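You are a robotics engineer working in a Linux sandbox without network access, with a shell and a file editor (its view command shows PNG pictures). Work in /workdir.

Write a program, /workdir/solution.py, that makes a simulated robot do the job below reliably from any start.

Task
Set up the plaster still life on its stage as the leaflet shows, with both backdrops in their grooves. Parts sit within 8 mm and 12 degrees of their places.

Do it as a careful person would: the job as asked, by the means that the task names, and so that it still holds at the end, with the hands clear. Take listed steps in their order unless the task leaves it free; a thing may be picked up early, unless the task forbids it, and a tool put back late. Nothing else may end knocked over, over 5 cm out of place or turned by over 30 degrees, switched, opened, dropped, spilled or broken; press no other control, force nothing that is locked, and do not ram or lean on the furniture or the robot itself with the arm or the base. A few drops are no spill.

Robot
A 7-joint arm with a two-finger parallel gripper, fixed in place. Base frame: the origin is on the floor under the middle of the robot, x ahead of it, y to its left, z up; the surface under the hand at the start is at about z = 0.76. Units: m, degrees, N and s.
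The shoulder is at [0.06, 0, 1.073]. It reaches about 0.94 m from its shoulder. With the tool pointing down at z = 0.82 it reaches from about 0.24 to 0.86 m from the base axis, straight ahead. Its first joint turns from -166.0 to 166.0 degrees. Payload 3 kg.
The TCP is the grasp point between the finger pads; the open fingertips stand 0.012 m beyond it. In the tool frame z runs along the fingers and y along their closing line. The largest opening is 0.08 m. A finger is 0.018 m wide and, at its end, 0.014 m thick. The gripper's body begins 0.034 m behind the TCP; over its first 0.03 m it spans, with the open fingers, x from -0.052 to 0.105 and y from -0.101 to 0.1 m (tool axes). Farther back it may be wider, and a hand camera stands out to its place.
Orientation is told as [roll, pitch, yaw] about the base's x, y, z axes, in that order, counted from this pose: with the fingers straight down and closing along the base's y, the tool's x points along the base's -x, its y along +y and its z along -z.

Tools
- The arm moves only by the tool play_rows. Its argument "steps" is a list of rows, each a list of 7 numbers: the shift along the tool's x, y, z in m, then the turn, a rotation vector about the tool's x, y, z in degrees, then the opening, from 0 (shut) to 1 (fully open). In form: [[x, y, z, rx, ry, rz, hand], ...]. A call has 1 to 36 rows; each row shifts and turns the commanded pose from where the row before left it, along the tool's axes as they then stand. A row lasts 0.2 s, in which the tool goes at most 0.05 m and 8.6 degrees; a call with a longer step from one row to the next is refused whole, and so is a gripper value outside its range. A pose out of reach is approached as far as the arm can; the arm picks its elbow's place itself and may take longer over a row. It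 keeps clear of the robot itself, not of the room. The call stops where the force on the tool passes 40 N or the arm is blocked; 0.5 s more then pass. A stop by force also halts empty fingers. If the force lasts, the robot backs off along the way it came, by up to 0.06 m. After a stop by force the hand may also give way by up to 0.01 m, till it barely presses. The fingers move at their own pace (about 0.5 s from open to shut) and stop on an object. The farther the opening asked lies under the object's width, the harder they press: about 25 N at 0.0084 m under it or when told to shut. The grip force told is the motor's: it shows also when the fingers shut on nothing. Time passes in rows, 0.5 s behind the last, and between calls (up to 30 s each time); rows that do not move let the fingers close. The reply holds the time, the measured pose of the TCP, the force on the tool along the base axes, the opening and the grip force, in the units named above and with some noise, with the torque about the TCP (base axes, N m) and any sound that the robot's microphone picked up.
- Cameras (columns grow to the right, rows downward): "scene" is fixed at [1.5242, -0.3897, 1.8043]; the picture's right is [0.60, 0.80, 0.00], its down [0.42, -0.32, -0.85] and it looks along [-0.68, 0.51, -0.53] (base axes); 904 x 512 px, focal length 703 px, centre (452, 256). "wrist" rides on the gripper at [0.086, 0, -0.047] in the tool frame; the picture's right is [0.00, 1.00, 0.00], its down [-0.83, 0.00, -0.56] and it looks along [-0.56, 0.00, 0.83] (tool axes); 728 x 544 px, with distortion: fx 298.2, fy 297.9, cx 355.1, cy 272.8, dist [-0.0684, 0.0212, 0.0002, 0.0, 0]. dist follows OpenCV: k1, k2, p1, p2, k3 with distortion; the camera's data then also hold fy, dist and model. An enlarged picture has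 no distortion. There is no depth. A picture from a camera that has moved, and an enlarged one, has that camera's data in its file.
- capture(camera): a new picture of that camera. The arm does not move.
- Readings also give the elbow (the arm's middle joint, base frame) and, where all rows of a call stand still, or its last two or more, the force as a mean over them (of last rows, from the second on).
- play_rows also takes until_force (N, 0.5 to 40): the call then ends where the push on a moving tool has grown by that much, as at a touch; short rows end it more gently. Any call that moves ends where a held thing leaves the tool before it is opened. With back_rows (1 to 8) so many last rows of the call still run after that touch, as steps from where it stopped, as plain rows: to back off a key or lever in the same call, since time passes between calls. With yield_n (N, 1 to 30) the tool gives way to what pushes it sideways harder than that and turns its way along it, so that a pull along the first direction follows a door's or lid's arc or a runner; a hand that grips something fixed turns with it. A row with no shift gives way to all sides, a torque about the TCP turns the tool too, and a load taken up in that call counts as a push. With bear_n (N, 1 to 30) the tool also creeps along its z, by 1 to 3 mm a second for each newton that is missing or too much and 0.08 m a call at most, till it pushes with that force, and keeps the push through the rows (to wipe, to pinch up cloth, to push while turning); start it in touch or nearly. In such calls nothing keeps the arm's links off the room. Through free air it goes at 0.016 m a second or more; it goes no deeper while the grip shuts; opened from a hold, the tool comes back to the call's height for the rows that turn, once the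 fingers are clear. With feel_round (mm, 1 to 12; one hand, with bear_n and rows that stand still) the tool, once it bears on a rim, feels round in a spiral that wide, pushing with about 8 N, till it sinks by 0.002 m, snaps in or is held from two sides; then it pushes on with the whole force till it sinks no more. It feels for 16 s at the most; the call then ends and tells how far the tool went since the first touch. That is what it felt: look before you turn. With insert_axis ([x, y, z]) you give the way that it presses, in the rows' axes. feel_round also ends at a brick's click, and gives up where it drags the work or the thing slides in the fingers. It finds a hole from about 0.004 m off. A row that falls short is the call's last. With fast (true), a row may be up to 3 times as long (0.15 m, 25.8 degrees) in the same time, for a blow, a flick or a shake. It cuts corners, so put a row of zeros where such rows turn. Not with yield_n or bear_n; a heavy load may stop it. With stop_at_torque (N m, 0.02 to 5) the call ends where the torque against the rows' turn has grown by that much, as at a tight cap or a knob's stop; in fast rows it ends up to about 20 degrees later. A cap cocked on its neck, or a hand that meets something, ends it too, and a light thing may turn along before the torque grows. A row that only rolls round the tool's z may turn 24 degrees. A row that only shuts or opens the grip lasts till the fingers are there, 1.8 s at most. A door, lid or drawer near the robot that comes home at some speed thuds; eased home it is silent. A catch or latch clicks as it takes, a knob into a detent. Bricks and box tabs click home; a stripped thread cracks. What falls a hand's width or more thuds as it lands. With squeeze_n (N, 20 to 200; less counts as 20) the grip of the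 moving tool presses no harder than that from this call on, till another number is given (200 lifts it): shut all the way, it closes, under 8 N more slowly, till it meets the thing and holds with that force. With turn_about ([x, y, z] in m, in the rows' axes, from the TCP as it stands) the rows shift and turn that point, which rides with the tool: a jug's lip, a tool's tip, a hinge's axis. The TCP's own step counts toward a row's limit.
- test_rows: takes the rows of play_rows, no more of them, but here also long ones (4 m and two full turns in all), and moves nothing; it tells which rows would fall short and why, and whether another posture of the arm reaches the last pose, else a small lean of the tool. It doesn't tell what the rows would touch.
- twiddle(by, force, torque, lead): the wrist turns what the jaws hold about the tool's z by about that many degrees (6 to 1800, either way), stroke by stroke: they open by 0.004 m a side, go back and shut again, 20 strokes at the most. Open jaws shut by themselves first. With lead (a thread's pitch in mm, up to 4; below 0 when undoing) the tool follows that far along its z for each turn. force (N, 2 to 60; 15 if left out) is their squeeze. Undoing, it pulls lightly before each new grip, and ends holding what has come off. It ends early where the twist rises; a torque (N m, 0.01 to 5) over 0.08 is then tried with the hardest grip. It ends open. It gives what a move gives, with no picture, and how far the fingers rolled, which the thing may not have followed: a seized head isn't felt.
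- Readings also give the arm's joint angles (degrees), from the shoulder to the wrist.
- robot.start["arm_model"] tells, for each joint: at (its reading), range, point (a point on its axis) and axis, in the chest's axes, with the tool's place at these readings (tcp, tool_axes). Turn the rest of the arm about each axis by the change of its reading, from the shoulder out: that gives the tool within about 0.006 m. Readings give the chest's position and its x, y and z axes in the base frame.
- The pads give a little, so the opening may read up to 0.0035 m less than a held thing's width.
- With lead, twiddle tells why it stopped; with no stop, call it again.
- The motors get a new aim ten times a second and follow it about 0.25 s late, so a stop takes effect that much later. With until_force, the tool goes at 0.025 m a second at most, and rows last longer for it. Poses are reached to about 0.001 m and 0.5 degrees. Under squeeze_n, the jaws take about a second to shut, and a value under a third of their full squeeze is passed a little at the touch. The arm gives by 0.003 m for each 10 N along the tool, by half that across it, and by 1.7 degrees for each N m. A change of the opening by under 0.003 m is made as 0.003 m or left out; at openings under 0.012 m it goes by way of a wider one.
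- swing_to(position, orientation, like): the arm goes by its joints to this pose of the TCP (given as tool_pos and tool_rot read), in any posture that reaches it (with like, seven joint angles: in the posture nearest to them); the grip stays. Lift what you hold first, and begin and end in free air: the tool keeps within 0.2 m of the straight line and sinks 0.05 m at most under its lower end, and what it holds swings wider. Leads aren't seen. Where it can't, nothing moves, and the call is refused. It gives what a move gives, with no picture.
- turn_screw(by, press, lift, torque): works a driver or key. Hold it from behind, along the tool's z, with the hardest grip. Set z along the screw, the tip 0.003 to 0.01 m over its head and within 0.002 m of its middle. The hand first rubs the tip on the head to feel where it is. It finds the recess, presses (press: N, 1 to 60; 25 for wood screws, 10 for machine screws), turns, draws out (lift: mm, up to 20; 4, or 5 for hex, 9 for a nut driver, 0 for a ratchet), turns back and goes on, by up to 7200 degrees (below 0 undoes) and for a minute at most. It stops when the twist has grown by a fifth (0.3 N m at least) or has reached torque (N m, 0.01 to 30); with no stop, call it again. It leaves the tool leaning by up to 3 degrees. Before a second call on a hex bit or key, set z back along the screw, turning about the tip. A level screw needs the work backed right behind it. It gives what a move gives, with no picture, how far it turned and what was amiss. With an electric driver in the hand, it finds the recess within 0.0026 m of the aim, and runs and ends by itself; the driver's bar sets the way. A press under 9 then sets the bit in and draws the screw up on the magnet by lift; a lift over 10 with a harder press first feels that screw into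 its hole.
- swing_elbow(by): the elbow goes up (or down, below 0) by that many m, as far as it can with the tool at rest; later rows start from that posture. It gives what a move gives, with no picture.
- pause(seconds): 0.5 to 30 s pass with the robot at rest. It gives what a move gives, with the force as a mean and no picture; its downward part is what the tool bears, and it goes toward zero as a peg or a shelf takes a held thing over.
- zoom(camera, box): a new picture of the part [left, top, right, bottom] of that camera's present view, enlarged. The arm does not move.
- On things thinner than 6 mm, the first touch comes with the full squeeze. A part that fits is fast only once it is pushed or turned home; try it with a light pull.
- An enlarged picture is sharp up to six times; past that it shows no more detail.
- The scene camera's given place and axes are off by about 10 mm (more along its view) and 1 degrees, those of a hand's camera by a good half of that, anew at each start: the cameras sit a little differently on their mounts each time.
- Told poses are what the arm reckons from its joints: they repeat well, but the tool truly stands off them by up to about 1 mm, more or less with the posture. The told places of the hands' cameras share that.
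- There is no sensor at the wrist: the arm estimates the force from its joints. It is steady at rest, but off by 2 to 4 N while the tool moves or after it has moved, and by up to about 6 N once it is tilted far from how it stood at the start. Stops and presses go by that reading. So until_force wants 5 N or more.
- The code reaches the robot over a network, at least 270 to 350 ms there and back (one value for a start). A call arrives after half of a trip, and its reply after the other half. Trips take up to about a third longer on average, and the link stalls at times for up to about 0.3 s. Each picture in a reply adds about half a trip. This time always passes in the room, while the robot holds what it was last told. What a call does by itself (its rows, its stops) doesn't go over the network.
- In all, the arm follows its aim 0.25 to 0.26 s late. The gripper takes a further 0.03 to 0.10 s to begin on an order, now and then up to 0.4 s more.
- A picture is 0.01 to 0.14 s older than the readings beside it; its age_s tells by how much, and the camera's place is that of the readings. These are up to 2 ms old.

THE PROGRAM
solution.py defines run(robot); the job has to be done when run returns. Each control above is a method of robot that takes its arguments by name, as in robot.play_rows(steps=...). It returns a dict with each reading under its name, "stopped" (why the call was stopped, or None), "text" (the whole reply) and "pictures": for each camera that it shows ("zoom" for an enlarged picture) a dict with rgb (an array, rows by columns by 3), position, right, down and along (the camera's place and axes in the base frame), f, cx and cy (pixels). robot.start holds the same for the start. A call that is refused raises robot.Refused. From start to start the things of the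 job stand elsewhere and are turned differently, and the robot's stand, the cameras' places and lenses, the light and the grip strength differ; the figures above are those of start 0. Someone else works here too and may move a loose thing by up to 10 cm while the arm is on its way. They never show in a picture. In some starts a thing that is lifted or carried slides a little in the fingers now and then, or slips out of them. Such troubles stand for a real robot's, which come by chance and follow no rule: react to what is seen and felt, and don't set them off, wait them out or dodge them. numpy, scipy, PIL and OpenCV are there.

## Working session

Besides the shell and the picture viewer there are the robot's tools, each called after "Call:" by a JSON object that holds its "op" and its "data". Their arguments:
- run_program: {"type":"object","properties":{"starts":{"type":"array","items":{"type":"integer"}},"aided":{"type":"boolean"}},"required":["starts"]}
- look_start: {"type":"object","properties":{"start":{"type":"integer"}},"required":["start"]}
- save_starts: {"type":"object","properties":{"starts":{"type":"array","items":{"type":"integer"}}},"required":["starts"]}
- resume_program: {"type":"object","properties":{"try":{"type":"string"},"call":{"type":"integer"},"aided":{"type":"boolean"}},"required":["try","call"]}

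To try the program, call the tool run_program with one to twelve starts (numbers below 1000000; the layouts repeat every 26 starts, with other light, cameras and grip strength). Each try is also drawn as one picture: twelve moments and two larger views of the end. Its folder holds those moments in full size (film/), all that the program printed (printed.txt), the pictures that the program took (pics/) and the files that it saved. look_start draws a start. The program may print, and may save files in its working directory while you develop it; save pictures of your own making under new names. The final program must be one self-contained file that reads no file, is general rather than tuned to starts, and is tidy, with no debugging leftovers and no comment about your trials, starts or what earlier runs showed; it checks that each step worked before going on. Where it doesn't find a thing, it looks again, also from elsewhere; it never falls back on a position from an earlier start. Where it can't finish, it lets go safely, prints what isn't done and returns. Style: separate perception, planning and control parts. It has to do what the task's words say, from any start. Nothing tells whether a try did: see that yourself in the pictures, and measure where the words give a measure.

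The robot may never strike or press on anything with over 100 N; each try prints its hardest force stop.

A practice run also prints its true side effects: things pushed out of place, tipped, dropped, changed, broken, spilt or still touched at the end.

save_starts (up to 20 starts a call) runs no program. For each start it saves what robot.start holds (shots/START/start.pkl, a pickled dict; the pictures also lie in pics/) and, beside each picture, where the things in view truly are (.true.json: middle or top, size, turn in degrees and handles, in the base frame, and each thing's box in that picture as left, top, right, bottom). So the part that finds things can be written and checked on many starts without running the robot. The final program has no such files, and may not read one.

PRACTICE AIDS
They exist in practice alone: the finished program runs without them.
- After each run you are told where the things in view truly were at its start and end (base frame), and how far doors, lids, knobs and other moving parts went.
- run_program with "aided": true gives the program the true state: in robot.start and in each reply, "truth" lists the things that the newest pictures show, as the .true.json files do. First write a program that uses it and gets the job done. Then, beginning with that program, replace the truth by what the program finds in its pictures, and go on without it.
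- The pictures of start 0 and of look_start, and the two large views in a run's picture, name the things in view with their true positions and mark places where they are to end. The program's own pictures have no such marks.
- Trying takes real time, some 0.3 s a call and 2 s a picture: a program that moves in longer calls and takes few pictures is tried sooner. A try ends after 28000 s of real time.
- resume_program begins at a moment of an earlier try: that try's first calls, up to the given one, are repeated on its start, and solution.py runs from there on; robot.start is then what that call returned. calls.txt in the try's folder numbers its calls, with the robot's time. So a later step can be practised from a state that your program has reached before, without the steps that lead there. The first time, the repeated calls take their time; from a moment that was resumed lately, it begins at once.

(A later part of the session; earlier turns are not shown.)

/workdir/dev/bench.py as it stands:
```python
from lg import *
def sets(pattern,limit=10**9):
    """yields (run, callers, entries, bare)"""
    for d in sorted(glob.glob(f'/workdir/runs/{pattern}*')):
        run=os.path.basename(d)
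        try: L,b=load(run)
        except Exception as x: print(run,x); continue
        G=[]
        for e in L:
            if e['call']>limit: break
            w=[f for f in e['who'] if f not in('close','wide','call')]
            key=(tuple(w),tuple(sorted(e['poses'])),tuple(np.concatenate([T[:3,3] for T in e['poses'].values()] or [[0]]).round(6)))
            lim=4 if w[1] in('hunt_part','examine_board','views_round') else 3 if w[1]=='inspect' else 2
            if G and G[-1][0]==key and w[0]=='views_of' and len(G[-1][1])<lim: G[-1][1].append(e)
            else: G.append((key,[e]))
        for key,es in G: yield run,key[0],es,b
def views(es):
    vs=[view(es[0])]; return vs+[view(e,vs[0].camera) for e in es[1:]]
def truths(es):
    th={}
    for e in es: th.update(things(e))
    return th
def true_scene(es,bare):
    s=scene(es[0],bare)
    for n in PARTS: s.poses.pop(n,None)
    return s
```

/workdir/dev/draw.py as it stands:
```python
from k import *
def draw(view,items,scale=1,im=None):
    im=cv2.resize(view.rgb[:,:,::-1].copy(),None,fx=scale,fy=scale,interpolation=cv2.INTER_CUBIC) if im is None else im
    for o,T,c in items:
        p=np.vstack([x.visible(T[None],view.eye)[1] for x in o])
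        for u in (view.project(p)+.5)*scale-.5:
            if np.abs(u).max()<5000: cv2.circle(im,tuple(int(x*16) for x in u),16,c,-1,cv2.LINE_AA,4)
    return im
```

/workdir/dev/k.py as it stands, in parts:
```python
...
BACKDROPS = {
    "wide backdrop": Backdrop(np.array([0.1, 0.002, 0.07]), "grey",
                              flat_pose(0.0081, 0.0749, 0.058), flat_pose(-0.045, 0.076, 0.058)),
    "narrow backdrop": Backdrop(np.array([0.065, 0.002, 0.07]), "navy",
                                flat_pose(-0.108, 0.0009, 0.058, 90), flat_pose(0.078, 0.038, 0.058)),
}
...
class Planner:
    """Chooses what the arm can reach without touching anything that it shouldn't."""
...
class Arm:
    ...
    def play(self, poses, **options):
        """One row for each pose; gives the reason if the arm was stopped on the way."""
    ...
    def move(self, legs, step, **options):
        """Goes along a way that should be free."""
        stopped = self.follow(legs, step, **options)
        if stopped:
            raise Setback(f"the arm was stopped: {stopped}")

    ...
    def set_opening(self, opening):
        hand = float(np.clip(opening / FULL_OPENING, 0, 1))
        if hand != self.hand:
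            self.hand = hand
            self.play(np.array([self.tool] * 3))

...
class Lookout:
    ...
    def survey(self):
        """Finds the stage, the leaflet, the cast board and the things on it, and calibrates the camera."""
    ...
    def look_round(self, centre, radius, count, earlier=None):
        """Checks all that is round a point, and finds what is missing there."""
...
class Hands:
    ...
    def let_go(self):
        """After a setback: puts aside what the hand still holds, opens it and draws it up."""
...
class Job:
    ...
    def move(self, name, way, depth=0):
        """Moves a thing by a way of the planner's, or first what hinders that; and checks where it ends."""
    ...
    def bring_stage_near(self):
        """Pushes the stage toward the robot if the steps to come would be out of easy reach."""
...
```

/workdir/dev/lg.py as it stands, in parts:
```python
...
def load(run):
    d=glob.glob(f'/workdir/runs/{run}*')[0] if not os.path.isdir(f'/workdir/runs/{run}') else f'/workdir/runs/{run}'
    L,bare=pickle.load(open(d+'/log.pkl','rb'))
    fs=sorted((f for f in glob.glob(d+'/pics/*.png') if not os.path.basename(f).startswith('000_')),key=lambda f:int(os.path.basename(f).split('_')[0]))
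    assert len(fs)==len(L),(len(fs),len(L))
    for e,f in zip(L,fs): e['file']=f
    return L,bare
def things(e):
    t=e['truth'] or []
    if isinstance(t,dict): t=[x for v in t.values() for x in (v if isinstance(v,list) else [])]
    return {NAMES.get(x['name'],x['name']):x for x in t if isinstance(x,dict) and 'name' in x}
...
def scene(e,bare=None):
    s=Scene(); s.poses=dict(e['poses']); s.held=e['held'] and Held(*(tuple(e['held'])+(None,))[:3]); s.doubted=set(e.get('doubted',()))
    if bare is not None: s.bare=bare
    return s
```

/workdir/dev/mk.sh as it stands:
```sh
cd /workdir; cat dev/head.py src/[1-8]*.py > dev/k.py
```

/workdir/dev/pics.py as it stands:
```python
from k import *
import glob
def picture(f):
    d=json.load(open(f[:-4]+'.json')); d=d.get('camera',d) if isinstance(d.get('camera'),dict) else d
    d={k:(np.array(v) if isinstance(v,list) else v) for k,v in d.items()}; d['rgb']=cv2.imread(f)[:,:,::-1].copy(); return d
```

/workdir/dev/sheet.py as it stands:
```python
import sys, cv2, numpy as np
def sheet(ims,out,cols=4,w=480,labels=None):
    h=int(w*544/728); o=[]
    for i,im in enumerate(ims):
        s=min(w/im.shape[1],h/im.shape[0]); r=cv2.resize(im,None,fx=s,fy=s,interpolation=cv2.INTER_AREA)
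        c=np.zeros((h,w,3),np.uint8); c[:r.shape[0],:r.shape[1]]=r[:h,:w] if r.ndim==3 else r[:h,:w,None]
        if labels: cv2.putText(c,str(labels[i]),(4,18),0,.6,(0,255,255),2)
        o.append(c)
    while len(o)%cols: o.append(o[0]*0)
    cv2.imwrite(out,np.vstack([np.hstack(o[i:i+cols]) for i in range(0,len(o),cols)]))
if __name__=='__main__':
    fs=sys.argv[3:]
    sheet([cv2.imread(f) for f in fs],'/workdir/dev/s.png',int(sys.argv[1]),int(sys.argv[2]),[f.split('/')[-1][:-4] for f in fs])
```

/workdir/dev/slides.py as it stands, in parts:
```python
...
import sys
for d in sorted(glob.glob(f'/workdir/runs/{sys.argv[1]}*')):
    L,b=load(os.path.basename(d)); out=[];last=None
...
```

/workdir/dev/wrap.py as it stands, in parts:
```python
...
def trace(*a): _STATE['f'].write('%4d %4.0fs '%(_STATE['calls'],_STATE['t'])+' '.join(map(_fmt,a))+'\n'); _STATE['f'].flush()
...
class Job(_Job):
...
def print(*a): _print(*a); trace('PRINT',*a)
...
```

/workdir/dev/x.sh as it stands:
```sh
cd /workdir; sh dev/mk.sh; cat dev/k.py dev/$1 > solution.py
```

View /workdir/runs/023_start14/film.png

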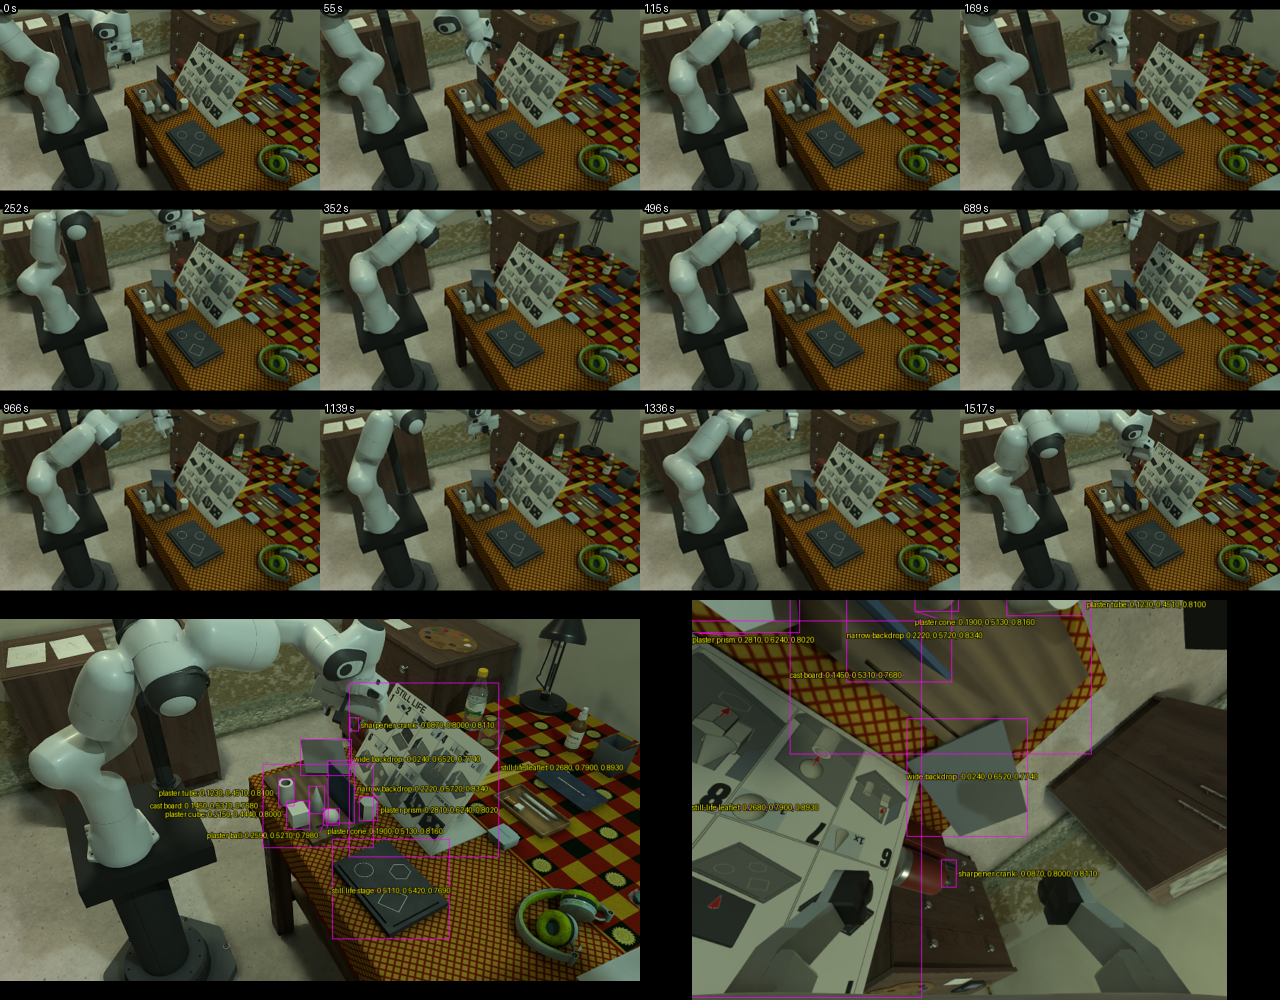

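View /workdir/runs/023_start33/film.png

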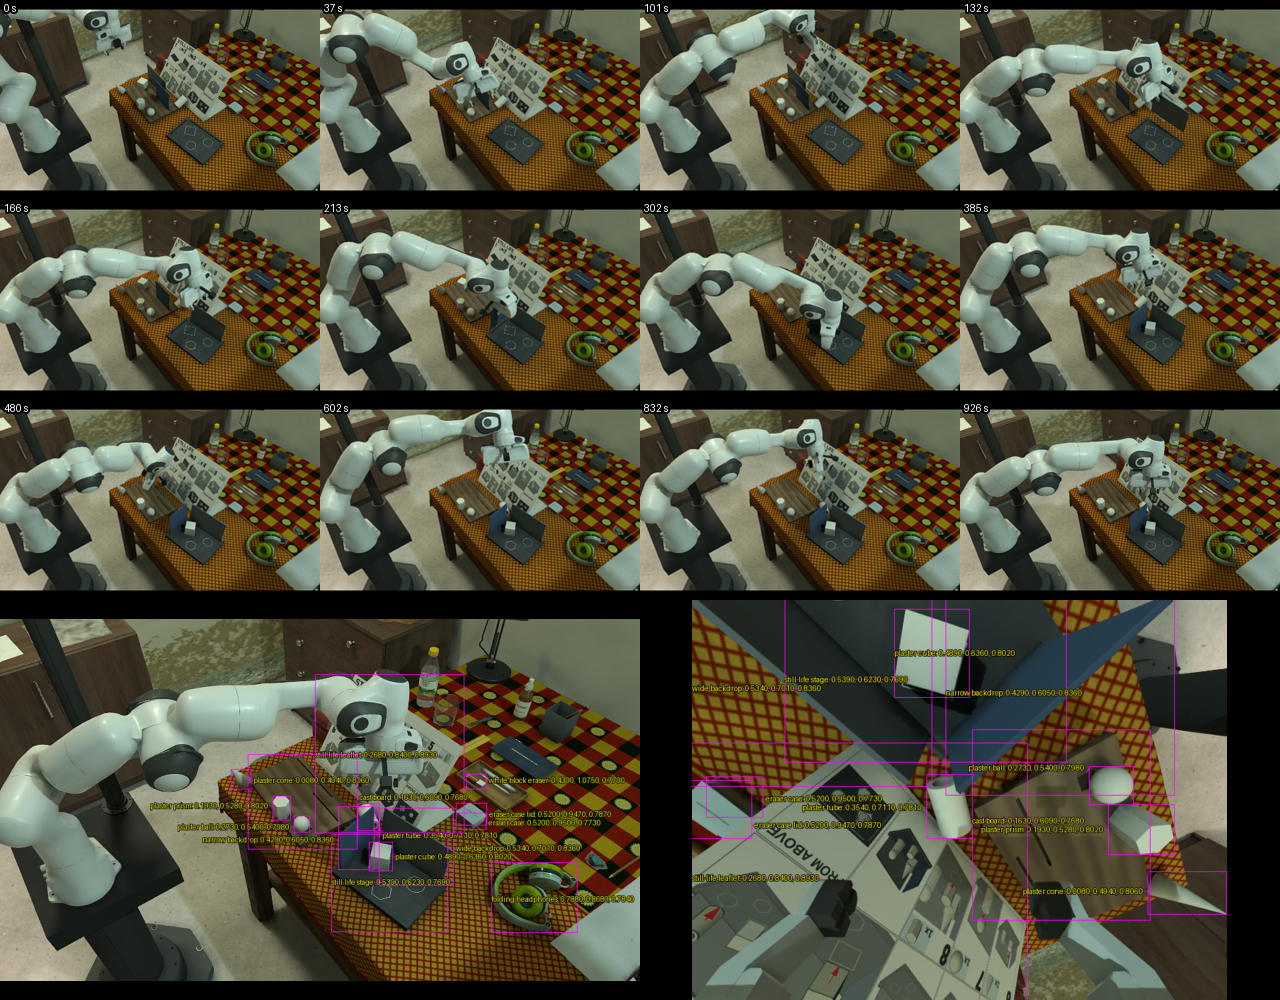

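```bash
cd /workdir; cp -r src src_023; grep -h "held thing left" runs/0{16,17,20,23}_*/trace.txt | grep STOP | cut -c1-60; cat > dev/wrap_drop.py <<'EOF'

def _arm_drop(self, names, rng, seen=set()):
    """the first carry of each named thing loses it"""
    arm=self.arm; play=arm.play
    def dropping(poses,**o):
        h=self.scene.held
        if h and h.name in names and h.name not in seen and len(poses)>12 and not o and _inspect.stack(0)[3].function=='_try_to_go':
            seen.add(h.name); k=int(rng.integers(1,len(poses)-2)); play(poses[:k])
            trace('DROP',h.name,k,len(poses),arm.tool[:3,3]); arm.hand=(arm.opening+0.008)/0.08
            play(poses[k:k+2]); arm.set_opening(0.0)
            return 'dropped by the drill'
        return play(poses,**o)
    arm.play=dropping
def _seed(self): return np.random.default_rng(int(abs(self.arm.reply['arm_model']['tcp'][0])*1e6+self.lookout.camera.f*1000)%100000+SALT)
EOF
cat > dev/w1.py <<'EOF'
SALT=1
def _drill(self):
    rng=_seed(self); name=list(BACKDROPS)[int(rng.random()<0.5)]; _arm_drop(self,[name],rng)
    self.lookout.survey(); self.bring_stage_near()
    for n in BACKDROPS:
        try: self.move(n,Planner.way_to_stage)
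        except Setback as s:
            print('Setback',s); p=self.arm.tool[:3,3]; self.hands.let_go(); self.arm.set_opening(0.08)
            self.lookout.look_round(p,0.25,3)
            return
Job.run=_drill
EOF
cd dev; cat wrap.py wrap_drop.py w1.py > w.py; sh x.sh w.py
```

```text
 123  336s STOP stopped in row 6: the held thing left the to
 336  876s STOP stopped in row 12: the held thing left the t
  52  167s STOP stopped in row 8: the held thing left the to
  72  204s STOP stopped in row 7: the held thing left the to
 101  274s STOP stopped in row 6: the held thing left the to
 170  441s STOP stopped in row 8: the held thing left the to
 402 1164s STOP stopped in row 5: the held thing left the to
 234  600s STOP stopped in row 8: the held thing left the to
  46  150s STOP stopped in row 9: the held thing left the to
 179  515s STOP stopped in row 27: the held thing left the t
 257  705s STOP stopped in row 12: the held thing left the t
 117  354s STOP stopped in row 13: the held thing left the t
 179  493s STOP stopped in row 23: the held thing left the t
```

Call:
{"op": "run_program", "data": {"starts": [52,53,54,55,56,58,59,60,61,62,63,64], "aided": true}}

```text
start 52: the program ran to its end; ended at 274 s after 94 calls; force stops 0; side effects: none; picture: runs/024_start52/film.png
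truly, at the start (base frame, m): still-life stage middle [0.625, 0.501, 0.769], turned -75.0 degrees; wide backdrop middle [0.122, 0.567, 0.834], turned 6.0 degrees; narrow backdrop middle [0.248, 0.542, 0.834], turned 6.0 degrees; plaster cube middle [0.175, 0.434, 0.8], turned -19.0 degrees; plaster tube middle [0.017, 0.511, 0.81], turned 66.0 degrees; plaster cone middle [-0.044, 0.396, 0.771], turned 87.0 degrees; plaster ball middle [0.267, 0.448, 0.798], turned 104.0 degrees; plaster prism middle [0.139, 0.511, 0.802], turned -5.0 degrees
truly, at the end (base frame, m): still-life stage middle [0.608, 0.491, 0.769], turned -75.0 degrees; wide backdrop middle [0.682, 0.502, 0.836], turned 105.0 degrees; narrow backdrop middle [0.362, 0.488, 0.793], turned 33.0 degrees; plaster cube middle [0.175, 0.434, 0.8], turned -19.0 degrees; plaster tube middle [0.017, 0.511, 0.81], turned 66.0 degrees; plaster cone middle [-0.044, 0.396, 0.771], turned 87.0 degrees; plaster ball middle [0.323, 0.441, 0.798], turned 74.0 degrees; plaster prism middle [0.139, 0.511, 0.802], turned -5.0 degrees; cast board middle [0.175, 0.496, 0.768], turned 6.0 degrees
truly, parts that move: plain ear cup turns from 0 (shut) to 95 (open) degrees: 0 at the start, 0 to 0 on the way, 0 at the end; sharpener crank turns from 0 (shut) to 360 (open) degrees: 0 at the start, 0 to 0 on the way, 0 at the end; keyed ear cup turns from 0 (shut) to 95 (open) degrees: 0 at the start, 0 to 0 on the way, 0 at the end; eraser case lid turns from 0 (shut) to 120 (open) degrees: -0 at the start, -0 to -0 on the way, -0 at the end; headphones power key slides from 0 (shut) to 1 (open) mm: -0 at the start, -0 to -0 on the way, -0 at the end
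Setback the arm was stopped: dropped by the drill
Not done: narrow backdrop, cube, tube, cone, ball, prism.

start 53: the program ran to its end; ended at 231 s after 68 calls; force stops 0; side effects: none; picture: runs/024_start53/film.png
truly, at the start (base frame, m): still-life stage middle [0.523, 0.591, 0.769], turned -146.0 degrees; wide backdrop middle [0.144, 0.664, 0.834], turned -3.0 degrees; narrow backdrop middle [0.265, 0.62, 0.834], turned -3.0 degrees; plaster cube middle [0.135, 0.464, 0.791], turned 93.0 degrees; plaster tube middle [-0.047, 0.582, 0.78], turned 92.0 degrees; plaster cone middle [-0.053, 0.525, 0.771], turned 28.0 degrees; plaster ball middle [0.251, 0.525, 0.798], turned -122.0 degrees; plaster prism middle [0.105, 0.545, 0.802], turned 128.0 degrees; cast board middle [0.185, 0.585, 0.768], turned -3.0 degrees
truly, at the end (base frame, m): still-life stage middle [0.505, 0.568, 0.769], turned -147.0 degrees; wide backdrop middle [0.481, 0.644, 0.78], turned 24.0 degrees; narrow backdrop middle [0.264, 0.62, 0.834], turned -3.0 degrees; plaster cube middle [0.135, 0.464, 0.791], turned 92.0 degrees; plaster tube middle [-0.047, 0.582, 0.78], turned 92.0 degrees; plaster cone middle [-0.053, 0.525, 0.771], turned 28.0 degrees; plaster ball middle [0.251, 0.525, 0.798], turned -122.0 degrees; plaster prism middle [0.106, 0.545, 0.802], turned 128.0 degrees; still-life leaflet middle [0.268, 0.84, 0.893], turned 0.0 degrees; cast board middle [0.185, 0.585, 0.768], turned -3.0 degrees
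truly, parts that move: sharpener crank turns from 0 (shut) to 360 (open) degrees: 0 at the start, 0 to 0 on the way, 0 at the end; plain ear cup turns from 0 (shut) to 95 (open) degrees: 0 at the start, 0 to 0 on the way, 0 at the end; keyed ear cup turns from 0 (shut) to 95 (open) degrees: 0 at the start, 0 to 0 on the way, 0 at the end; eraser case lid turns from 0 (shut) to 120 (open) degrees: -0 at the start, -0 to -0 on the way, -0 at the end; headphones power key slides from 0 (shut) to 1 (open) mm: -0 at the start, -0 to -0 on the way, -0 at the end
Setback the arm was stopped: dropped by the drill
Not done: wide backdrop, narrow backdrop, cube, tube, cone, ball, prism.

start 54: the program ran to its end; ended at 157 s after 46 calls; force stops 0; side effects: none; picture: runs/024_start54/film.png
truly, at the start (base frame, m): still-life stage middle [0.44, 0.637, 0.769], turned -89.0 degrees; wide backdrop middle [-0.057, 0.733, 0.834], turned -4.0 degrees; narrow backdrop middle [0.063, 0.688, 0.834], turned -4.0 degrees; plaster cube middle [-0.013, 0.533, 0.792], turned -103.0 degrees; plaster tube middle [0.128, 0.736, 0.81], turned 69.0 degrees; plaster cone middle [-0.049, 0.67, 0.816], turned 169.0 degrees; plaster ball middle [0.1, 0.599, 0.795], turned -4.0 degrees; plaster prism middle [-0.156, 0.67, 0.802], turned 96.0 degrees; cast board middle [-0.017, 0.654, 0.768], turned -4.0 degrees
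truly, at the end (base frame, m): still-life stage middle [0.44, 0.637, 0.769], turned -89.0 degrees; wide backdrop middle [-0.047, 0.761, 0.802], turned 0.0 degrees; narrow backdrop middle [0.063, 0.687, 0.834], turned -4.0 degrees; plaster cube middle [-0.013, 0.533, 0.792], turned -103.0 degrees; plaster tube middle [0.128, 0.736, 0.81], turned 69.0 degrees; plaster cone middle [-0.049, 0.67, 0.816], turned 169.0 degrees; plaster ball middle [0.1, 0.599, 0.795], turned -4.0 degrees; plaster prism middle [-0.156, 0.67, 0.802], turned 96.0 degrees; sharpener crank middle [-0.237, 0.9, 0.811], turned to 0.0 degrees (shut 0.0, open 360.0); shavings tray middle [-0.149, 0.9, 0.783], turned 0.0 degrees; cast board middle [-0.017, 0.654, 0.768], turned -4.0 degrees; still-life leaflet middle [0.118, 0.89, 0.893], turned 0.0 degrees; sponge middle [-0.1, 1.06, 0.776]
truly, parts that move: sharpener crank turns from 0 (shut) to 360 (open) degrees: 0 at the start, 0 to 0 on the way, 0 at the end
Setback the arm was stopped: dropped by the drill
Not done: wide backdrop, narrow backdrop, cube, tube, cone, ball, prism.

start 55: the program ran to its end; ended at 154 s after 48 calls; force stops 0; side effects: none; picture: runs/024_start55/film.png
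truly, at the start (base frame, m): still-life stage middle [0.517, 0.643, 0.769], turned 11.0 degrees; wide backdrop middle [0.123, 0.704, 0.834], turned -5.0 degrees; narrow backdrop middle [0.242, 0.656, 0.834], turned -5.0 degrees; plaster cube middle [0.117, 0.575, 0.8], turned -5.0 degrees; plaster tube middle [-0.044, 0.664, 0.78], turned -95.0 degrees; plaster cone middle [0.032, 0.55, 0.816], turned -129.0 degrees; plaster ball middle [0.384, 0.583, 0.782], turned -154.0 degrees; plaster prism middle [0.187, 0.543, 0.802], turned -125.0 degrees; cast board middle [0.161, 0.624, 0.768], turned -5.0 degrees
truly, at the end (base frame, m): still-life stage middle [0.517, 0.643, 0.769], turned 11.0 degrees; wide backdrop middle [0.307, 0.728, 0.776], turned -2.0 degrees; narrow backdrop middle [0.242, 0.655, 0.834], turned -5.0 degrees; plaster cube middle [0.117, 0.575, 0.8], turned -5.0 degrees; plaster tube middle [-0.044, 0.664, 0.78], turned -95.0 degrees; plaster cone middle [0.032, 0.55, 0.816], turned -129.0 degrees; plaster ball middle [0.384, 0.583, 0.782], turned -154.0 degrees; plaster prism middle [0.187, 0.542, 0.802], turned -125.0 degrees; cast board middle [0.161, 0.624, 0.768], turned -5.0 degrees; still-life leaflet middle [0.269, 0.893, 0.893], turned -1.0 degrees; shavings tray middle [0.001, 0.9, 0.783], turned 0.0 degrees; sharpener crank middle [-0.087, 0.9, 0.811], turned to 0.0 degrees (shut 0.0, open 360.0)
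truly, parts that move: sharpener crank turns from 0 (shut) to 360 (open) degrees: 0 at the start, 0 to 0 on the way, 0 at the end; eraser case lid turns from 0 (shut) to 120 (open) degrees: -0 at the start, -0 to -0 on the way, -0 at the end
Setback the arm was stopped: dropped by the drill
Not done: wide backdrop, narrow backdrop, cube, tube, cone, ball, prism.

start 56: the program ran to its end; ended at 158 s after 50 calls; force stops 0; side effects: none; picture: runs/024_start56/film.png
truly, at the start (base frame, m): still-life stage middle [0.404, 0.604, 0.769], turned -173.0 degrees; wide backdrop middle [-0.026, 0.698, 0.834], turned 0.0 degrees; narrow backdrop middle [0.097, 0.66, 0.834], turned 0.0 degrees; plaster cube middle [-0.022, 0.538, 0.8], turned -4.0 degrees; plaster tube middle [0.212, 0.485, 0.78], turned 41.0 degrees; plaster cone middle [0.108, 0.491, 0.805], turned -177.0 degrees; plaster ball middle [0.25, 0.614, 0.782], turned 84.0 degrees; plaster prism middle [-0.198, 0.521, 0.781], turned -71.0 degrees
truly, at the end (base frame, m): still-life stage middle [0.404, 0.604, 0.769], turned -173.0 degrees; wide backdrop middle [0.222, 0.608, 0.799], turned 24.0 degrees; narrow backdrop middle [0.097, 0.663, 0.834], turned 0.0 degrees; plaster cube middle [-0.021, 0.537, 0.8], turned -4.0 degrees; plaster tube middle [0.201, 0.458, 0.78], turned -138.0 degrees; plaster cone middle [0.108, 0.491, 0.805], turned -177.0 degrees; plaster prism middle [-0.198, 0.521, 0.781], turned -71.0 degrees; still-life leaflet middle [0.118, 0.84, 0.893], turned 0.0 degrees; cast board middle [0.019, 0.621, 0.768], turned 0.0 degrees
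truly, parts that move: plain ear cup turns from 0 (shut) to 95 (open) degrees: 0 at the start, 0 to 0 on the way, 0 at the end; sharpener crank turns from 0 (shut) to 360 (open) degrees: 0 at the start, 0 to 0 on the way, 0 at the end
Setback the arm was stopped: dropped by the drill
Not done: wide backdrop, narrow backdrop, cube, tube, cone, ball, prism.

start 58: the program ran to its end; ended at 156 s after 48 calls; force stops 0; side effects: none; picture: runs/024_start58/film.png
truly, at the start (base frame, m): still-life stage middle [0.636, 0.064, 0.769], turned -130.0 degrees; wide backdrop middle [0.446, 0.404, 0.834], turned -46.0 degrees; narrow backdrop middle [0.505, 0.289, 0.834], turned -46.0 degrees; plaster cube middle [0.401, 0.327, 0.8], turned -128.0 degrees; plaster tube middle [0.349, 0.412, 0.81], turned -46.0 degrees; plaster cone middle [0.287, 0.379, 0.816], turned 71.0 degrees; plaster ball middle [0.451, 0.256, 0.798], turned 123.0 degrees; plaster prism middle [0.334, 0.191, 0.781], turned 135.0 degrees; cast board middle [0.423, 0.319, 0.768], turned -46.0 degrees; still-life leaflet middle [0.642, 0.404, 0.893], turned -45.0 degrees
truly, at the end (base frame, m): still-life stage middle [0.636, 0.064, 0.769], turned -130.0 degrees; wide backdrop middle [0.563, 0.228, 0.842], turned -98.0 degrees; narrow backdrop middle [0.504, 0.29, 0.834], turned -46.0 degrees; plaster cube middle [0.4, 0.327, 0.8], turned -128.0 degrees; plaster tube middle [0.349, 0.411, 0.81], turned -46.0 degrees; plaster cone middle [0.287, 0.379, 0.816], turned 71.0 degrees; plaster ball middle [0.45, 0.256, 0.798], turned 123.0 degrees; plaster prism middle [0.334, 0.191, 0.781], turned 135.0 degrees; still-life leaflet middle [0.642, 0.405, 0.893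], turned -45.0 degrees; cast board middle [0.423, 0.318, 0.768], turned -46.0 degrees; sharpener crank middle [0.398, 0.663, 0.811], turned to 0.0 degrees (shut 0.0, open 360.0)
truly, parts that move: sharpener crank turns from 0 (shut) to 360 (open) degrees: 0 at the start, 0 to 0 on the way, 0 at the end; eraser case lid turns from 0 (shut) to 120 (open) degrees: -0 at the start, -0 to -0 on the way, -0 at the end
Setback the arm was stopped: dropped by the drill
Not done: wide backdrop, narrow backdrop, cube, tube, cone, ball, prism.

start 59: the program ran to its end; ended at 148 s after 48 calls; force stops 0; side effects: none; picture: runs/024_start59/film.png
truly, at the start (base frame, m): still-life stage middle [0.54, 0.624, 0.769], turned 9.0 degrees; wide backdrop middle [0.124, 0.689, 0.834], turned -4.0 degrees; narrow backdrop middle [0.244, 0.642, 0.834], turned -4.0 degrees; plaster cube middle [0.059, 0.631, 0.8], turned 113.0 degrees; plaster tube middle [0.312, 0.724, 0.796], turned 68.0 degrees; plaster ball middle [0.274, 0.54, 0.798], turned -91.0 degrees; plaster prism middle [0.193, 0.528, 0.802], turned 60.0 degrees; cast board middle [0.163, 0.609, 0.768], turned -4.0 degrees
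truly, at the end (base frame, m): still-life stage middle [0.54, 0.624, 0.769], turned 9.0 degrees; wide backdrop middle [0.4, 0.708, 0.81], turned 11.0 degrees; narrow backdrop middle [0.242, 0.641, 0.834], turned -4.0 degrees; plaster cube middle [0.059, 0.631, 0.8], turned 113.0 degrees; plaster cone middle [0.008, 0.494, 0.806], turned 100.0 degrees; plaster ball middle [0.274, 0.54, 0.798], turned -91.0 degrees; plaster prism middle [0.193, 0.528, 0.802], turned 60.0 degrees; still-life leaflet middle [0.268, 0.84, 0.893], turned 0.0 degrees
truly, parts that move: eraser case lid turns from 0 (shut) to 120 (open) degrees: -0 at the start, -0 to -0 on the way, -0 at the end; sharpener crank turns from 0 (shut) to 360 (open) degrees: 0 at the start, 0 to 0 on the way, 0 at the end
Setback the arm was stopped: dropped by the drill
Not done: wide backdrop, narrow backdrop, cube, tube, cone, ball, prism.

start 60: the program ran to its end; ended at 147 s after 48 calls; force stops 0; side effects: none; picture: runs/024_start60/film.png
truly, at the start (base frame, m): still-life stage middle [0.711, 0.096, 0.769], turned -51.0 degrees; wide backdrop middle [0.452, 0.48, 0.834], turned -45.0 degrees; narrow backdrop middle [0.512, 0.365, 0.834], turned -45.0 degrees; plaster cube middle [0.408, 0.332, 0.8], turned 116.0 degrees; plaster tube middle [0.385, 0.459, 0.81], turned 152.0 degrees; plaster cone middle [0.26, 0.386, 0.805], turned -167.0 degrees; plaster ball middle [0.489, 0.266, 0.798], turned 150.0 degrees; plaster prism middle [0.434, 0.168, 0.781], turned 136.0 degrees
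truly, at the end (base frame, m): still-life stage middle [0.711, 0.096, 0.769], turned -51.0 degrees; wide backdrop middle [0.436, 0.465, 0.843], turned -43.0 degrees; narrow backdrop middle [0.511, 0.365, 0.834], turned -45.0 degrees; plaster cube middle [0.407, 0.332, 0.8], turned 116.0 degrees; plaster tube middle [0.384, 0.459, 0.81], turned 152.0 degrees; plaster cone middle [0.26, 0.386, 0.805], turned -167.0 degrees; plaster ball middle [0.488, 0.266, 0.798], turned 150.0 degrees; plaster prism middle [0.434, 0.168, 0.781], turned 136.0 degrees; sharpener crank middle [0.398, 0.733, 0.811], turned to 0.0 degrees (shut 0.0, open 360.0); shavings tray middle [0.46, 0.671, 0.783], turned -45.0 degrees; still-life leaflet middle [0.642, 0.475, 0.893], turned -45.0 degrees; sponge middle [0.608, 0.75, 0.776]; cast board middle [0.429, 0.394, 0.768], turned -45.0 degrees
truly, parts that move: plain ear cup turns from 0 (shut) to 95 (open) degrees: 0 at the start, 0 to 0 on the way, 0 at the end; eraser case lid turns from 0 (shut) to 120 (open) degrees: -0 at the start, -0 to -0 on the way, -0 at the end; sharpener crank turns from 0 (shut) to 360 (open) degrees: 0 at the start, 0 to 0 on the way, 0 at the end
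Setback the arm was stopped: dropped by the drill
Not done: wide backdrop, narrow backdrop, cube, tube, cone, ball, prism.

start 61: the program ran to its end; ended at 226 s after 80 calls; force stops 0; side effects: none; picture: runs/024_start61/film.png
truly, at the start (base frame, m): still-life stage middle [0.702, 0.054, 0.769], turned -29.0 degrees; wide backdrop middle [0.525, 0.387, 0.834], turned -48.0 degrees; narrow backdrop middle [0.579, 0.27, 0.834], turned -48.0 degrees; plaster cube middle [0.486, 0.346, 0.8], turned 33.0 degrees; plaster tube middle [0.37, 0.495, 0.78], turned 42.0 degrees; plaster cone middle [0.315, 0.318, 0.805], turned 138.0 degrees; plaster ball middle [0.408, 0.264, 0.798], turned 175.0 degrees; plaster prism middle [0.497, 0.245, 0.802], turned -48.0 degrees; cast board middle [0.499, 0.303, 0.768], turned -48.0 degrees; still-life leaflet middle [0.713, 0.404, 0.893], turned -45.0 degrees; shavings tray middle [0.531, 0.6, 0.783], turned -45.0 degrees; sharpener crank middle [0.469, 0.663, 0.811], turned to 0.0 degrees (shut 0.0, open 360.0)
truly, at the end (base frame, m): still-life stage middle [0.701, 0.055, 0.769], turned -28.0 degrees; wide backdrop middle [0.742, 0.113, 0.836], turned -28.0 degrees; narrow backdrop middle [0.543, 0.189, 0.805], turned -94.0 degrees; plaster cube middle [0.485, 0.346, 0.8], turned 33.0 degrees; plaster tube middle [0.37, 0.495, 0.78], turned 42.0 degrees; plaster cone middle [0.314, 0.318, 0.805], turned 138.0 degrees; plaster ball middle [0.408, 0.264, 0.798], turned 175.0 degrees; plaster prism middle [0.497, 0.244, 0.802], turned -48.0 degrees; still-life leaflet middle [0.713, 0.404, 0.893], turned -45.0 degrees; cast board middle [0.499, 0.302, 0.768], turned -48.0 degrees
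truly, parts that move: sharpener crank turns from 0 (shut) to 360 (open) degrees: 0 at the start, 0 to 0 on the way, 0 at the end; eraser case lid turns from 0 (shut) to 120 (open) degrees: -0 at the start, -0 to -0 on the way, -0 at the end; plain ear cup turns from 0 (shut) to 95 (open) degrees: 0 at the start, 0 to 0 on the way, 0 at the end
Setback the arm was stopped: dropped by the drill
Not done: narrow backdrop, cube, tube, cone, ball, prism.

start 62: the program ran to its end; ended at 146 s after 47 calls; force stops 0; side effects: none; picture: runs/024_start62/film.png
truly, at the start (base frame, m): still-life stage middle [0.603, 0.556, 0.769], turned -5.0 degrees; wide backdrop middle [0.179, 0.606, 0.834], turned -3.0 degrees; narrow backdrop middle [0.3, 0.562, 0.834], turned -3.0 degrees; plaster cube middle [0.154, 0.444, 0.8], turned 27.0 degrees; plaster tube middle [0.066, 0.565, 0.81], turned 166.0 degrees; plaster cone middle [0.07, 0.469, 0.816], turned 73.0 degrees; plaster ball middle [0.162, 0.555, 0.798], turned 39.0 degrees; plaster prism middle [0.287, 0.502, 0.802], turned -146.0 degrees
truly, at the end (base frame, m): still-life stage middle [0.603, 0.556, 0.769], turned -5.0 degrees; wide backdrop middle [0.195, 0.607, 0.84], turned -3.0 degrees; narrow backdrop middle [0.3, 0.562, 0.834], turned -3.0 degrees; plaster cube middle [0.154, 0.444, 0.8], turned 27.0 degrees; plaster tube middle [0.066, 0.564, 0.81], turned 166.0 degrees; plaster cone middle [0.07, 0.469, 0.816], turned 73.0 degrees; plaster ball middle [0.162, 0.555, 0.798], turned 39.0 degrees; plaster prism middle [0.287, 0.501, 0.802], turned -146.0 degrees; still-life leaflet middle [0.318, 0.79, 0.893], turned 0.0 degrees; cast board middle [0.22, 0.528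, 0.768], turned -3.0 degrees
truly, parts that move: sharpener crank turns from 0 (shut) to 360 (open) degrees: 0 at the start, 0 to 0 on the way, 0 at the end
Setback the arm was stopped: dropped by the drill
Not done: wide backdrop, narrow backdrop, cube, tube, cone, ball, prism.

start 63: the program ran to its end; ended at 222 s after 80 calls; force stops 0; side effects: none; picture: runs/024_start63/film.png
truly, at the start (base frame, m): still-life stage middle [0.655, 0.095, 0.769], turned 118.0 degrees; wide backdrop middle [0.429, 0.464, 0.834], turned -45.0 degrees; narrow backdrop middle [0.489, 0.35, 0.834], turned -45.0 degrees; plaster cube middle [0.269, 0.547, 0.784], turned -33.0 degrees; plaster tube middle [0.561, 0.341, 0.81], turned 120.0 degrees; plaster cone middle [0.315, 0.398, 0.816], turned 133.0 degrees; plaster ball middle [0.533, 0.191, 0.782], turned -100.0 degrees; plaster prism middle [0.378, 0.28, 0.802], turned 37.0 degrees; cast board middle [0.407, 0.378, 0.768], turned -45.0 degrees; still-life leaflet middle [0.642, 0.475, 0.893], turned -45.0 degrees; shavings tray middle [0.46, 0.671, 0.783], turned -45.0 degrees; sharpener crank middle [0.398, 0.733, 0.811], turned to 0.0 degrees (shut 0.0, open 360.0)
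truly, at the end (base frame, m): still-life stage middle [0.654, 0.096, 0.769], turned 118.0 degrees; wide backdrop middle [0.582, 0.067, 0.836], turned -62.0 degrees; narrow backdrop middle [0.698, 0.037, 0.78], turned -169.0 degrees; plaster cube middle [0.269, 0.547, 0.784], turned -33.0 degrees; plaster tube middle [0.561, 0.34, 0.81], turned 120.0 degrees; plaster cone middle [0.314, 0.397, 0.816], turned 133.0 degrees; plaster ball middle [0.532, 0.192, 0.782], turned -102.0 degrees; plaster prism middle [0.377, 0.279, 0.802], turned 37.0 degrees
truly, parts that move: sharpener crank turns from 0 (shut) to 360 (open) degrees: 0 at the start, 0 to 0 on the way, 0 at the end; eraser case lid turns from 0 (shut) to 120 (open) degrees: -0 at the start, -0 to -0 on the way, -0 at the end; plain ear cup turns from 0 (shut) to 95 (open) degrees: 0 at the start, 0 to 0 on the way, 0 at the end
Setback the arm was stopped: dropped by the drill
Not done: narrow backdrop, cube, tube, cone, ball, prism.

start 64: the program ran to its end; ended at 141 s after 47 calls; force stops 0; side effects: none; picture: runs/024_start64/film.png
truly, at the start (base frame, m): still-life stage middle [0.767, 0.114, 0.769], turned -43.0 degrees; wide backdrop middle [0.471, 0.503, 0.834], turned -46.0 degrees; narrow backdrop middle [0.529, 0.388, 0.834], turned -46.0 degrees; plaster cube middle [0.398, 0.416, 0.8], turned 79.0 degrees; plaster tube middle [0.348, 0.529, 0.81], turned -11.0 degrees; plaster cone middle [0.29, 0.4, 0.805], turned -40.0 degrees; plaster ball middle [0.476, 0.283, 0.798], turned 8.0 degrees; plaster prism middle [0.447, 0.359, 0.802], turned -46.0 degrees; cast board middle [0.447, 0.417, 0.768], turned -46.0 degrees
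truly, at the end (base frame, m): still-life stage middle [0.767, 0.114, 0.769], turned -43.0 degrees; wide backdrop middle [0.487, 0.487, 0.841], turned -46.0 degrees; narrow backdrop middle [0.529, 0.388, 0.834], turned -46.0 degrees; plaster cube middle [0.398, 0.416, 0.8], turned 79.0 degrees; plaster tube middle [0.348, 0.529, 0.81], turned -11.0 degrees; plaster cone middle [0.29, 0.4, 0.805], turned -40.0 degrees; plaster ball middle [0.476, 0.283, 0.798], turned 8.0 degrees; plaster prism middle [0.447, 0.359, 0.802], turned -46.0 degrees; cast board middle [0.447, 0.417, 0.768], turned -46.0 degrees; still-life leaflet middle [0.677, 0.51, 0.893], turned -45.0 degrees
truly, parts that move: plain ear cup turns from 0 (shut) to 95 (open) degrees: 0 at the start, 0 to 0 on the way, 0 at the end; sharpener crank turns from 0 (shut) to 360 (open) degrees: 0 at the start, 0 to 0 on the way, 0 at the end
Setback the arm was stopped: dropped by the drill
Not done: wide backdrop, narrow backdrop, cube, tube, cone, ball, prism.
```

```bash
cd /workdir/dev; cat > lastpics.py <<'EOF'
import sys,glob,cv2,numpy as np,os
from lg import *
ims=[]
for d in sorted(glob.glob(f'/workdir/runs/{sys.argv[1]}*'),key=lambda d:int(d.split('start')[1])):
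    L,_=load(os.path.basename(d)); 
    e=L[-int(sys.argv[2]) if len(sys.argv)>2 else -1]; im=cv2.resize(cv2.imread(e['file']),(480,359)); im=np.clip(im*1.35,0,255).astype(np.uint8)
    cv2.putText(im,d.split('start')[1],(5,25),0,0.9,(0,255,255),2); ims.append(im)
while len(ims)%4: ims.append(ims[0]*0)
cv2.imwrite('s.png',np.vstack([np.hstack(ims[i:i+4]) for i in range(0,len(ims),4)]))
EOF
python lastpics.py 024; for d in ../runs/024_*; do echo $d $(grep DROP $d/trace.txt | cut -c12-) $(grep "loose" $d/trace.txt | tail -1| sed 's/np.float64//g' | cut -c12-); done
python - <<'EOF'
from lg import *
L,b=load('024_start52'); print(things(L[-1])['narrow backdrop'])
EOF
```

```text
../runs/024_start52 DROP narrow backdrop 8 24 [0.27,0.546,0.976] loose narrow backdrop [(0.0), (0.61)] ([0.361,0.487,0.793],29.2)
../runs/024_start53 DROP wide backdrop 29 35 [0.393,0.512,1.074] loose wide backdrop [(0.12), (0.0)] ([0.536,0.505,0.848],90)
../runs/024_start54 DROP wide backdrop 11 41 [-0.028,0.729,1.073] loose wide backdrop [(0.13), (0.45)] ([-0.048,0.761,0.801],20.2)
../runs/024_start55 DROP wide backdrop 15 27 [0.236,0.707,0.986] loose wide backdrop [(0.0), (0.52)] ([0.307,0.728,0.776],11.5)
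../runs/024_start56 DROP wide backdrop 26 36 [0.177,0.587,1.074] loose wide backdrop [(0.12), (0.0)] ([0.404,0.526,0.848],90)
../runs/024_start58 DROP wide backdrop 21 38 [0.529,0.298,1.076] loose wide backdrop [(0.0), (0.0)] ([0.449,0.401,0.84],90)
../runs/024_start59 DROP wide backdrop 20 28 [0.333,0.692,0.987] loose wide backdrop [(0.05), (0.0)] ([0.536,0.7,0.848],90)
../runs/024_start60 DROP wide backdrop 4 31 [0.407,0.523,0.967] loose wide backdrop [(0.03), (0.45)] ([0.436,0.466,0.84],72.4)
../runs/024_start61 DROP narrow backdrop 10 23 [0.595,0.208,0.973] loose narrow backdrop [(0.0), (0.0), (0.26)] ([0.543,0.189,0.805],27.8)
../runs/024_start62 DROP wide backdrop 7 29 [0.145,0.61,0.986] loose wide backdrop [(0.64), (0.12)] ([0.195,0.605,0.84],90)
../runs/024_start63 DROP narrow backdrop 21 34 [0.636,0.163,1.013] loose narrow backdrop [(0.05), (0.63)] ([0.699,0.035,0.781],1.07)
../runs/024_start64 DROP wide backdrop 7 32 [0.448,0.527,0.973]
{'name': 'narrow backdrop', 'centre': [0.362, 0.488, 0.793], 'size': [0.13, 0.004, 0.14], 'yaw': 33.0, 'tilt': 90, 'foot_top_z': [0.76, 0.826]}
```

View /workdir/dev/s.png

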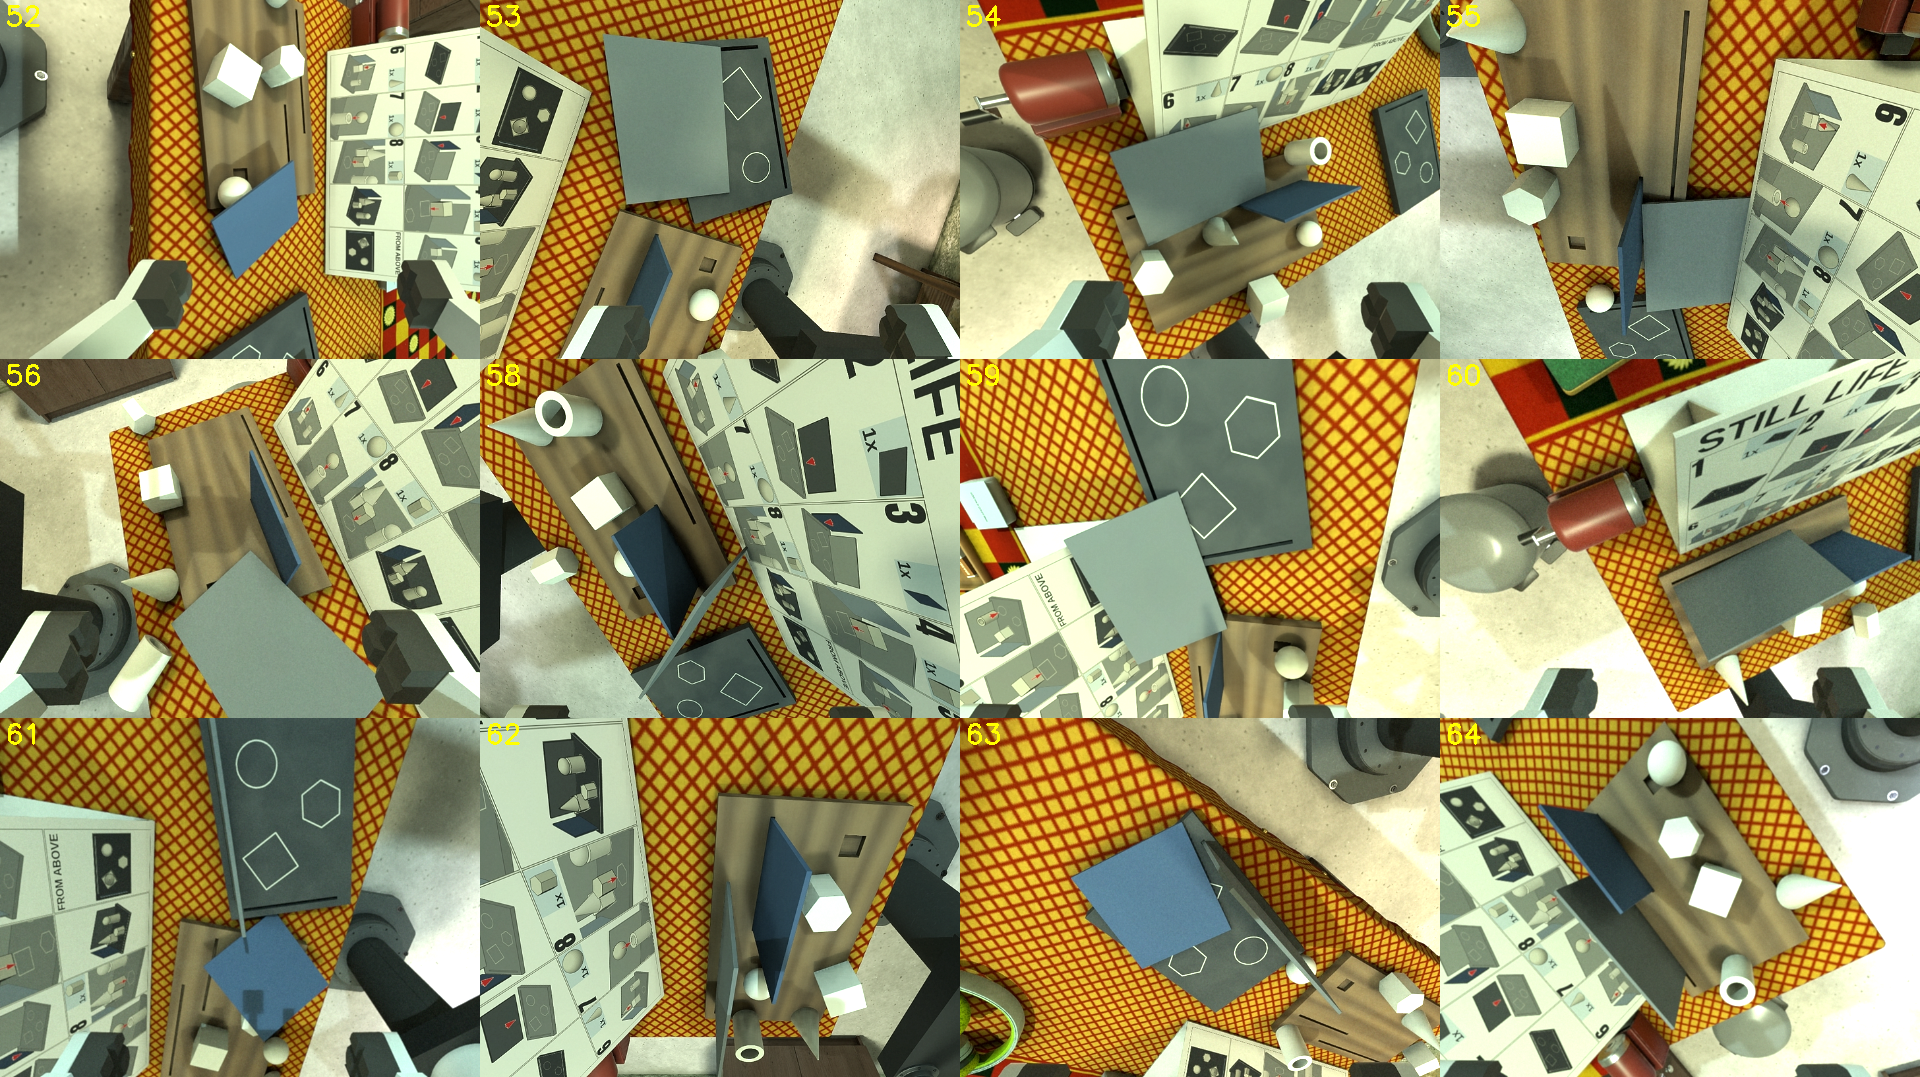

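```bash
cd /workdir/dev; nproc; free -g | head -2; cat b_loose.py; cat show.py
```

```text
2
               total        used        free      shared  buff/cache   available
Mem:               3           0           3           0           0           3
from bench import *
import sys,k
from draw import draw
from sheet import sheet
ims=[];labs=[]
for pat in sys.argv[1:]:
  for run,who,es,b in sets(pat):
    if who[:2]!=('views_of','views_round') or len(es)<3: continue
    s=scene(es[0],b); th=truths(es)
    for n in s.doubted&set(BACKDROPS):
        vs=views(es); sc=sum((BASES[x].moved(s.poses[x]) for x in BASES),s.screens([n]))
        T=vs[0].pose; c=T[:3,3]+T[:3,2]*(BOARD_TOP-T[2,3])/T[2,2]
        t=time.time(); g=loose_backdrop_guesses(n,vs,c,0.25,sc); g=g[s.table_margin(g[:,:3,3])>0][:50]; t1=time.time()-t
        if not len(g): print(run,es[-1]['call'],n,'none'); continue
        F,sup=fit_loose_backdrop(n,g,s.poses["stage"],vs,s.screens([n]),s.solids([n]))
        tc=np.array(th[n]['centre']) if n in th else np.zeros(3)
        print(run,es[-1]['call'],n[:4],'sup %.2f err'%sup,((F[:3,3]-tc)*1e3).round(),'lean %.0f'%abs(90-angle_between(F[:3,1],UP)),'true',th.get(n,{}).get('tilt'),th.get(n,{}).get('foot_top_z'),'dist %.2f'%np.linalg.norm((c-tc)[:2]),'t %.1f %.1f'%(t1,time.time()-t))
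        if len(ims)<24: ims.append(draw(vs[0],[(OUTLINES[n],F,(0,0,255))])); labs.append(run[9:]+':%d %.2f'%(es[-1]['call'],sup))
sheet(ims,'/workdir/dev/s.png',4,400,labs)
from lg import *
from draw import draw
from sheet import sheet
import sys
def show(specs,cols=4,w=400,overlay=False):
    ims=[];labs=[]
    for run,calls in specs:
        L,b=load(run)
        for c in calls:
            e=min(L,key=lambda x:abs(x['call']-c)); v=view(e)
            items=[(OUTLINES[n],T,(0,0,255)) for n,T in e['poses'].items()] if overlay else []
            ims.append(draw(v,items)); labs.append('%s:%d'%(run.split('start')[1],c))
    sheet(ims,'/workdir/dev/s.png',cols,w,labs)
if __name__=='__main__':
    specs=[(a.split(':')[0].replace('_','_start'),[int(c) for c in a.split(':')[1].split(',')]) for a in sys.argv[1:] if ':' in a]
    opts=[a for a in sys.argv[1:] if ':' not in a]
    show(specs,int(opts[0]) if opts else 4,int(opts[1]) if len(opts)>1 else 400,'o' in opts)
```

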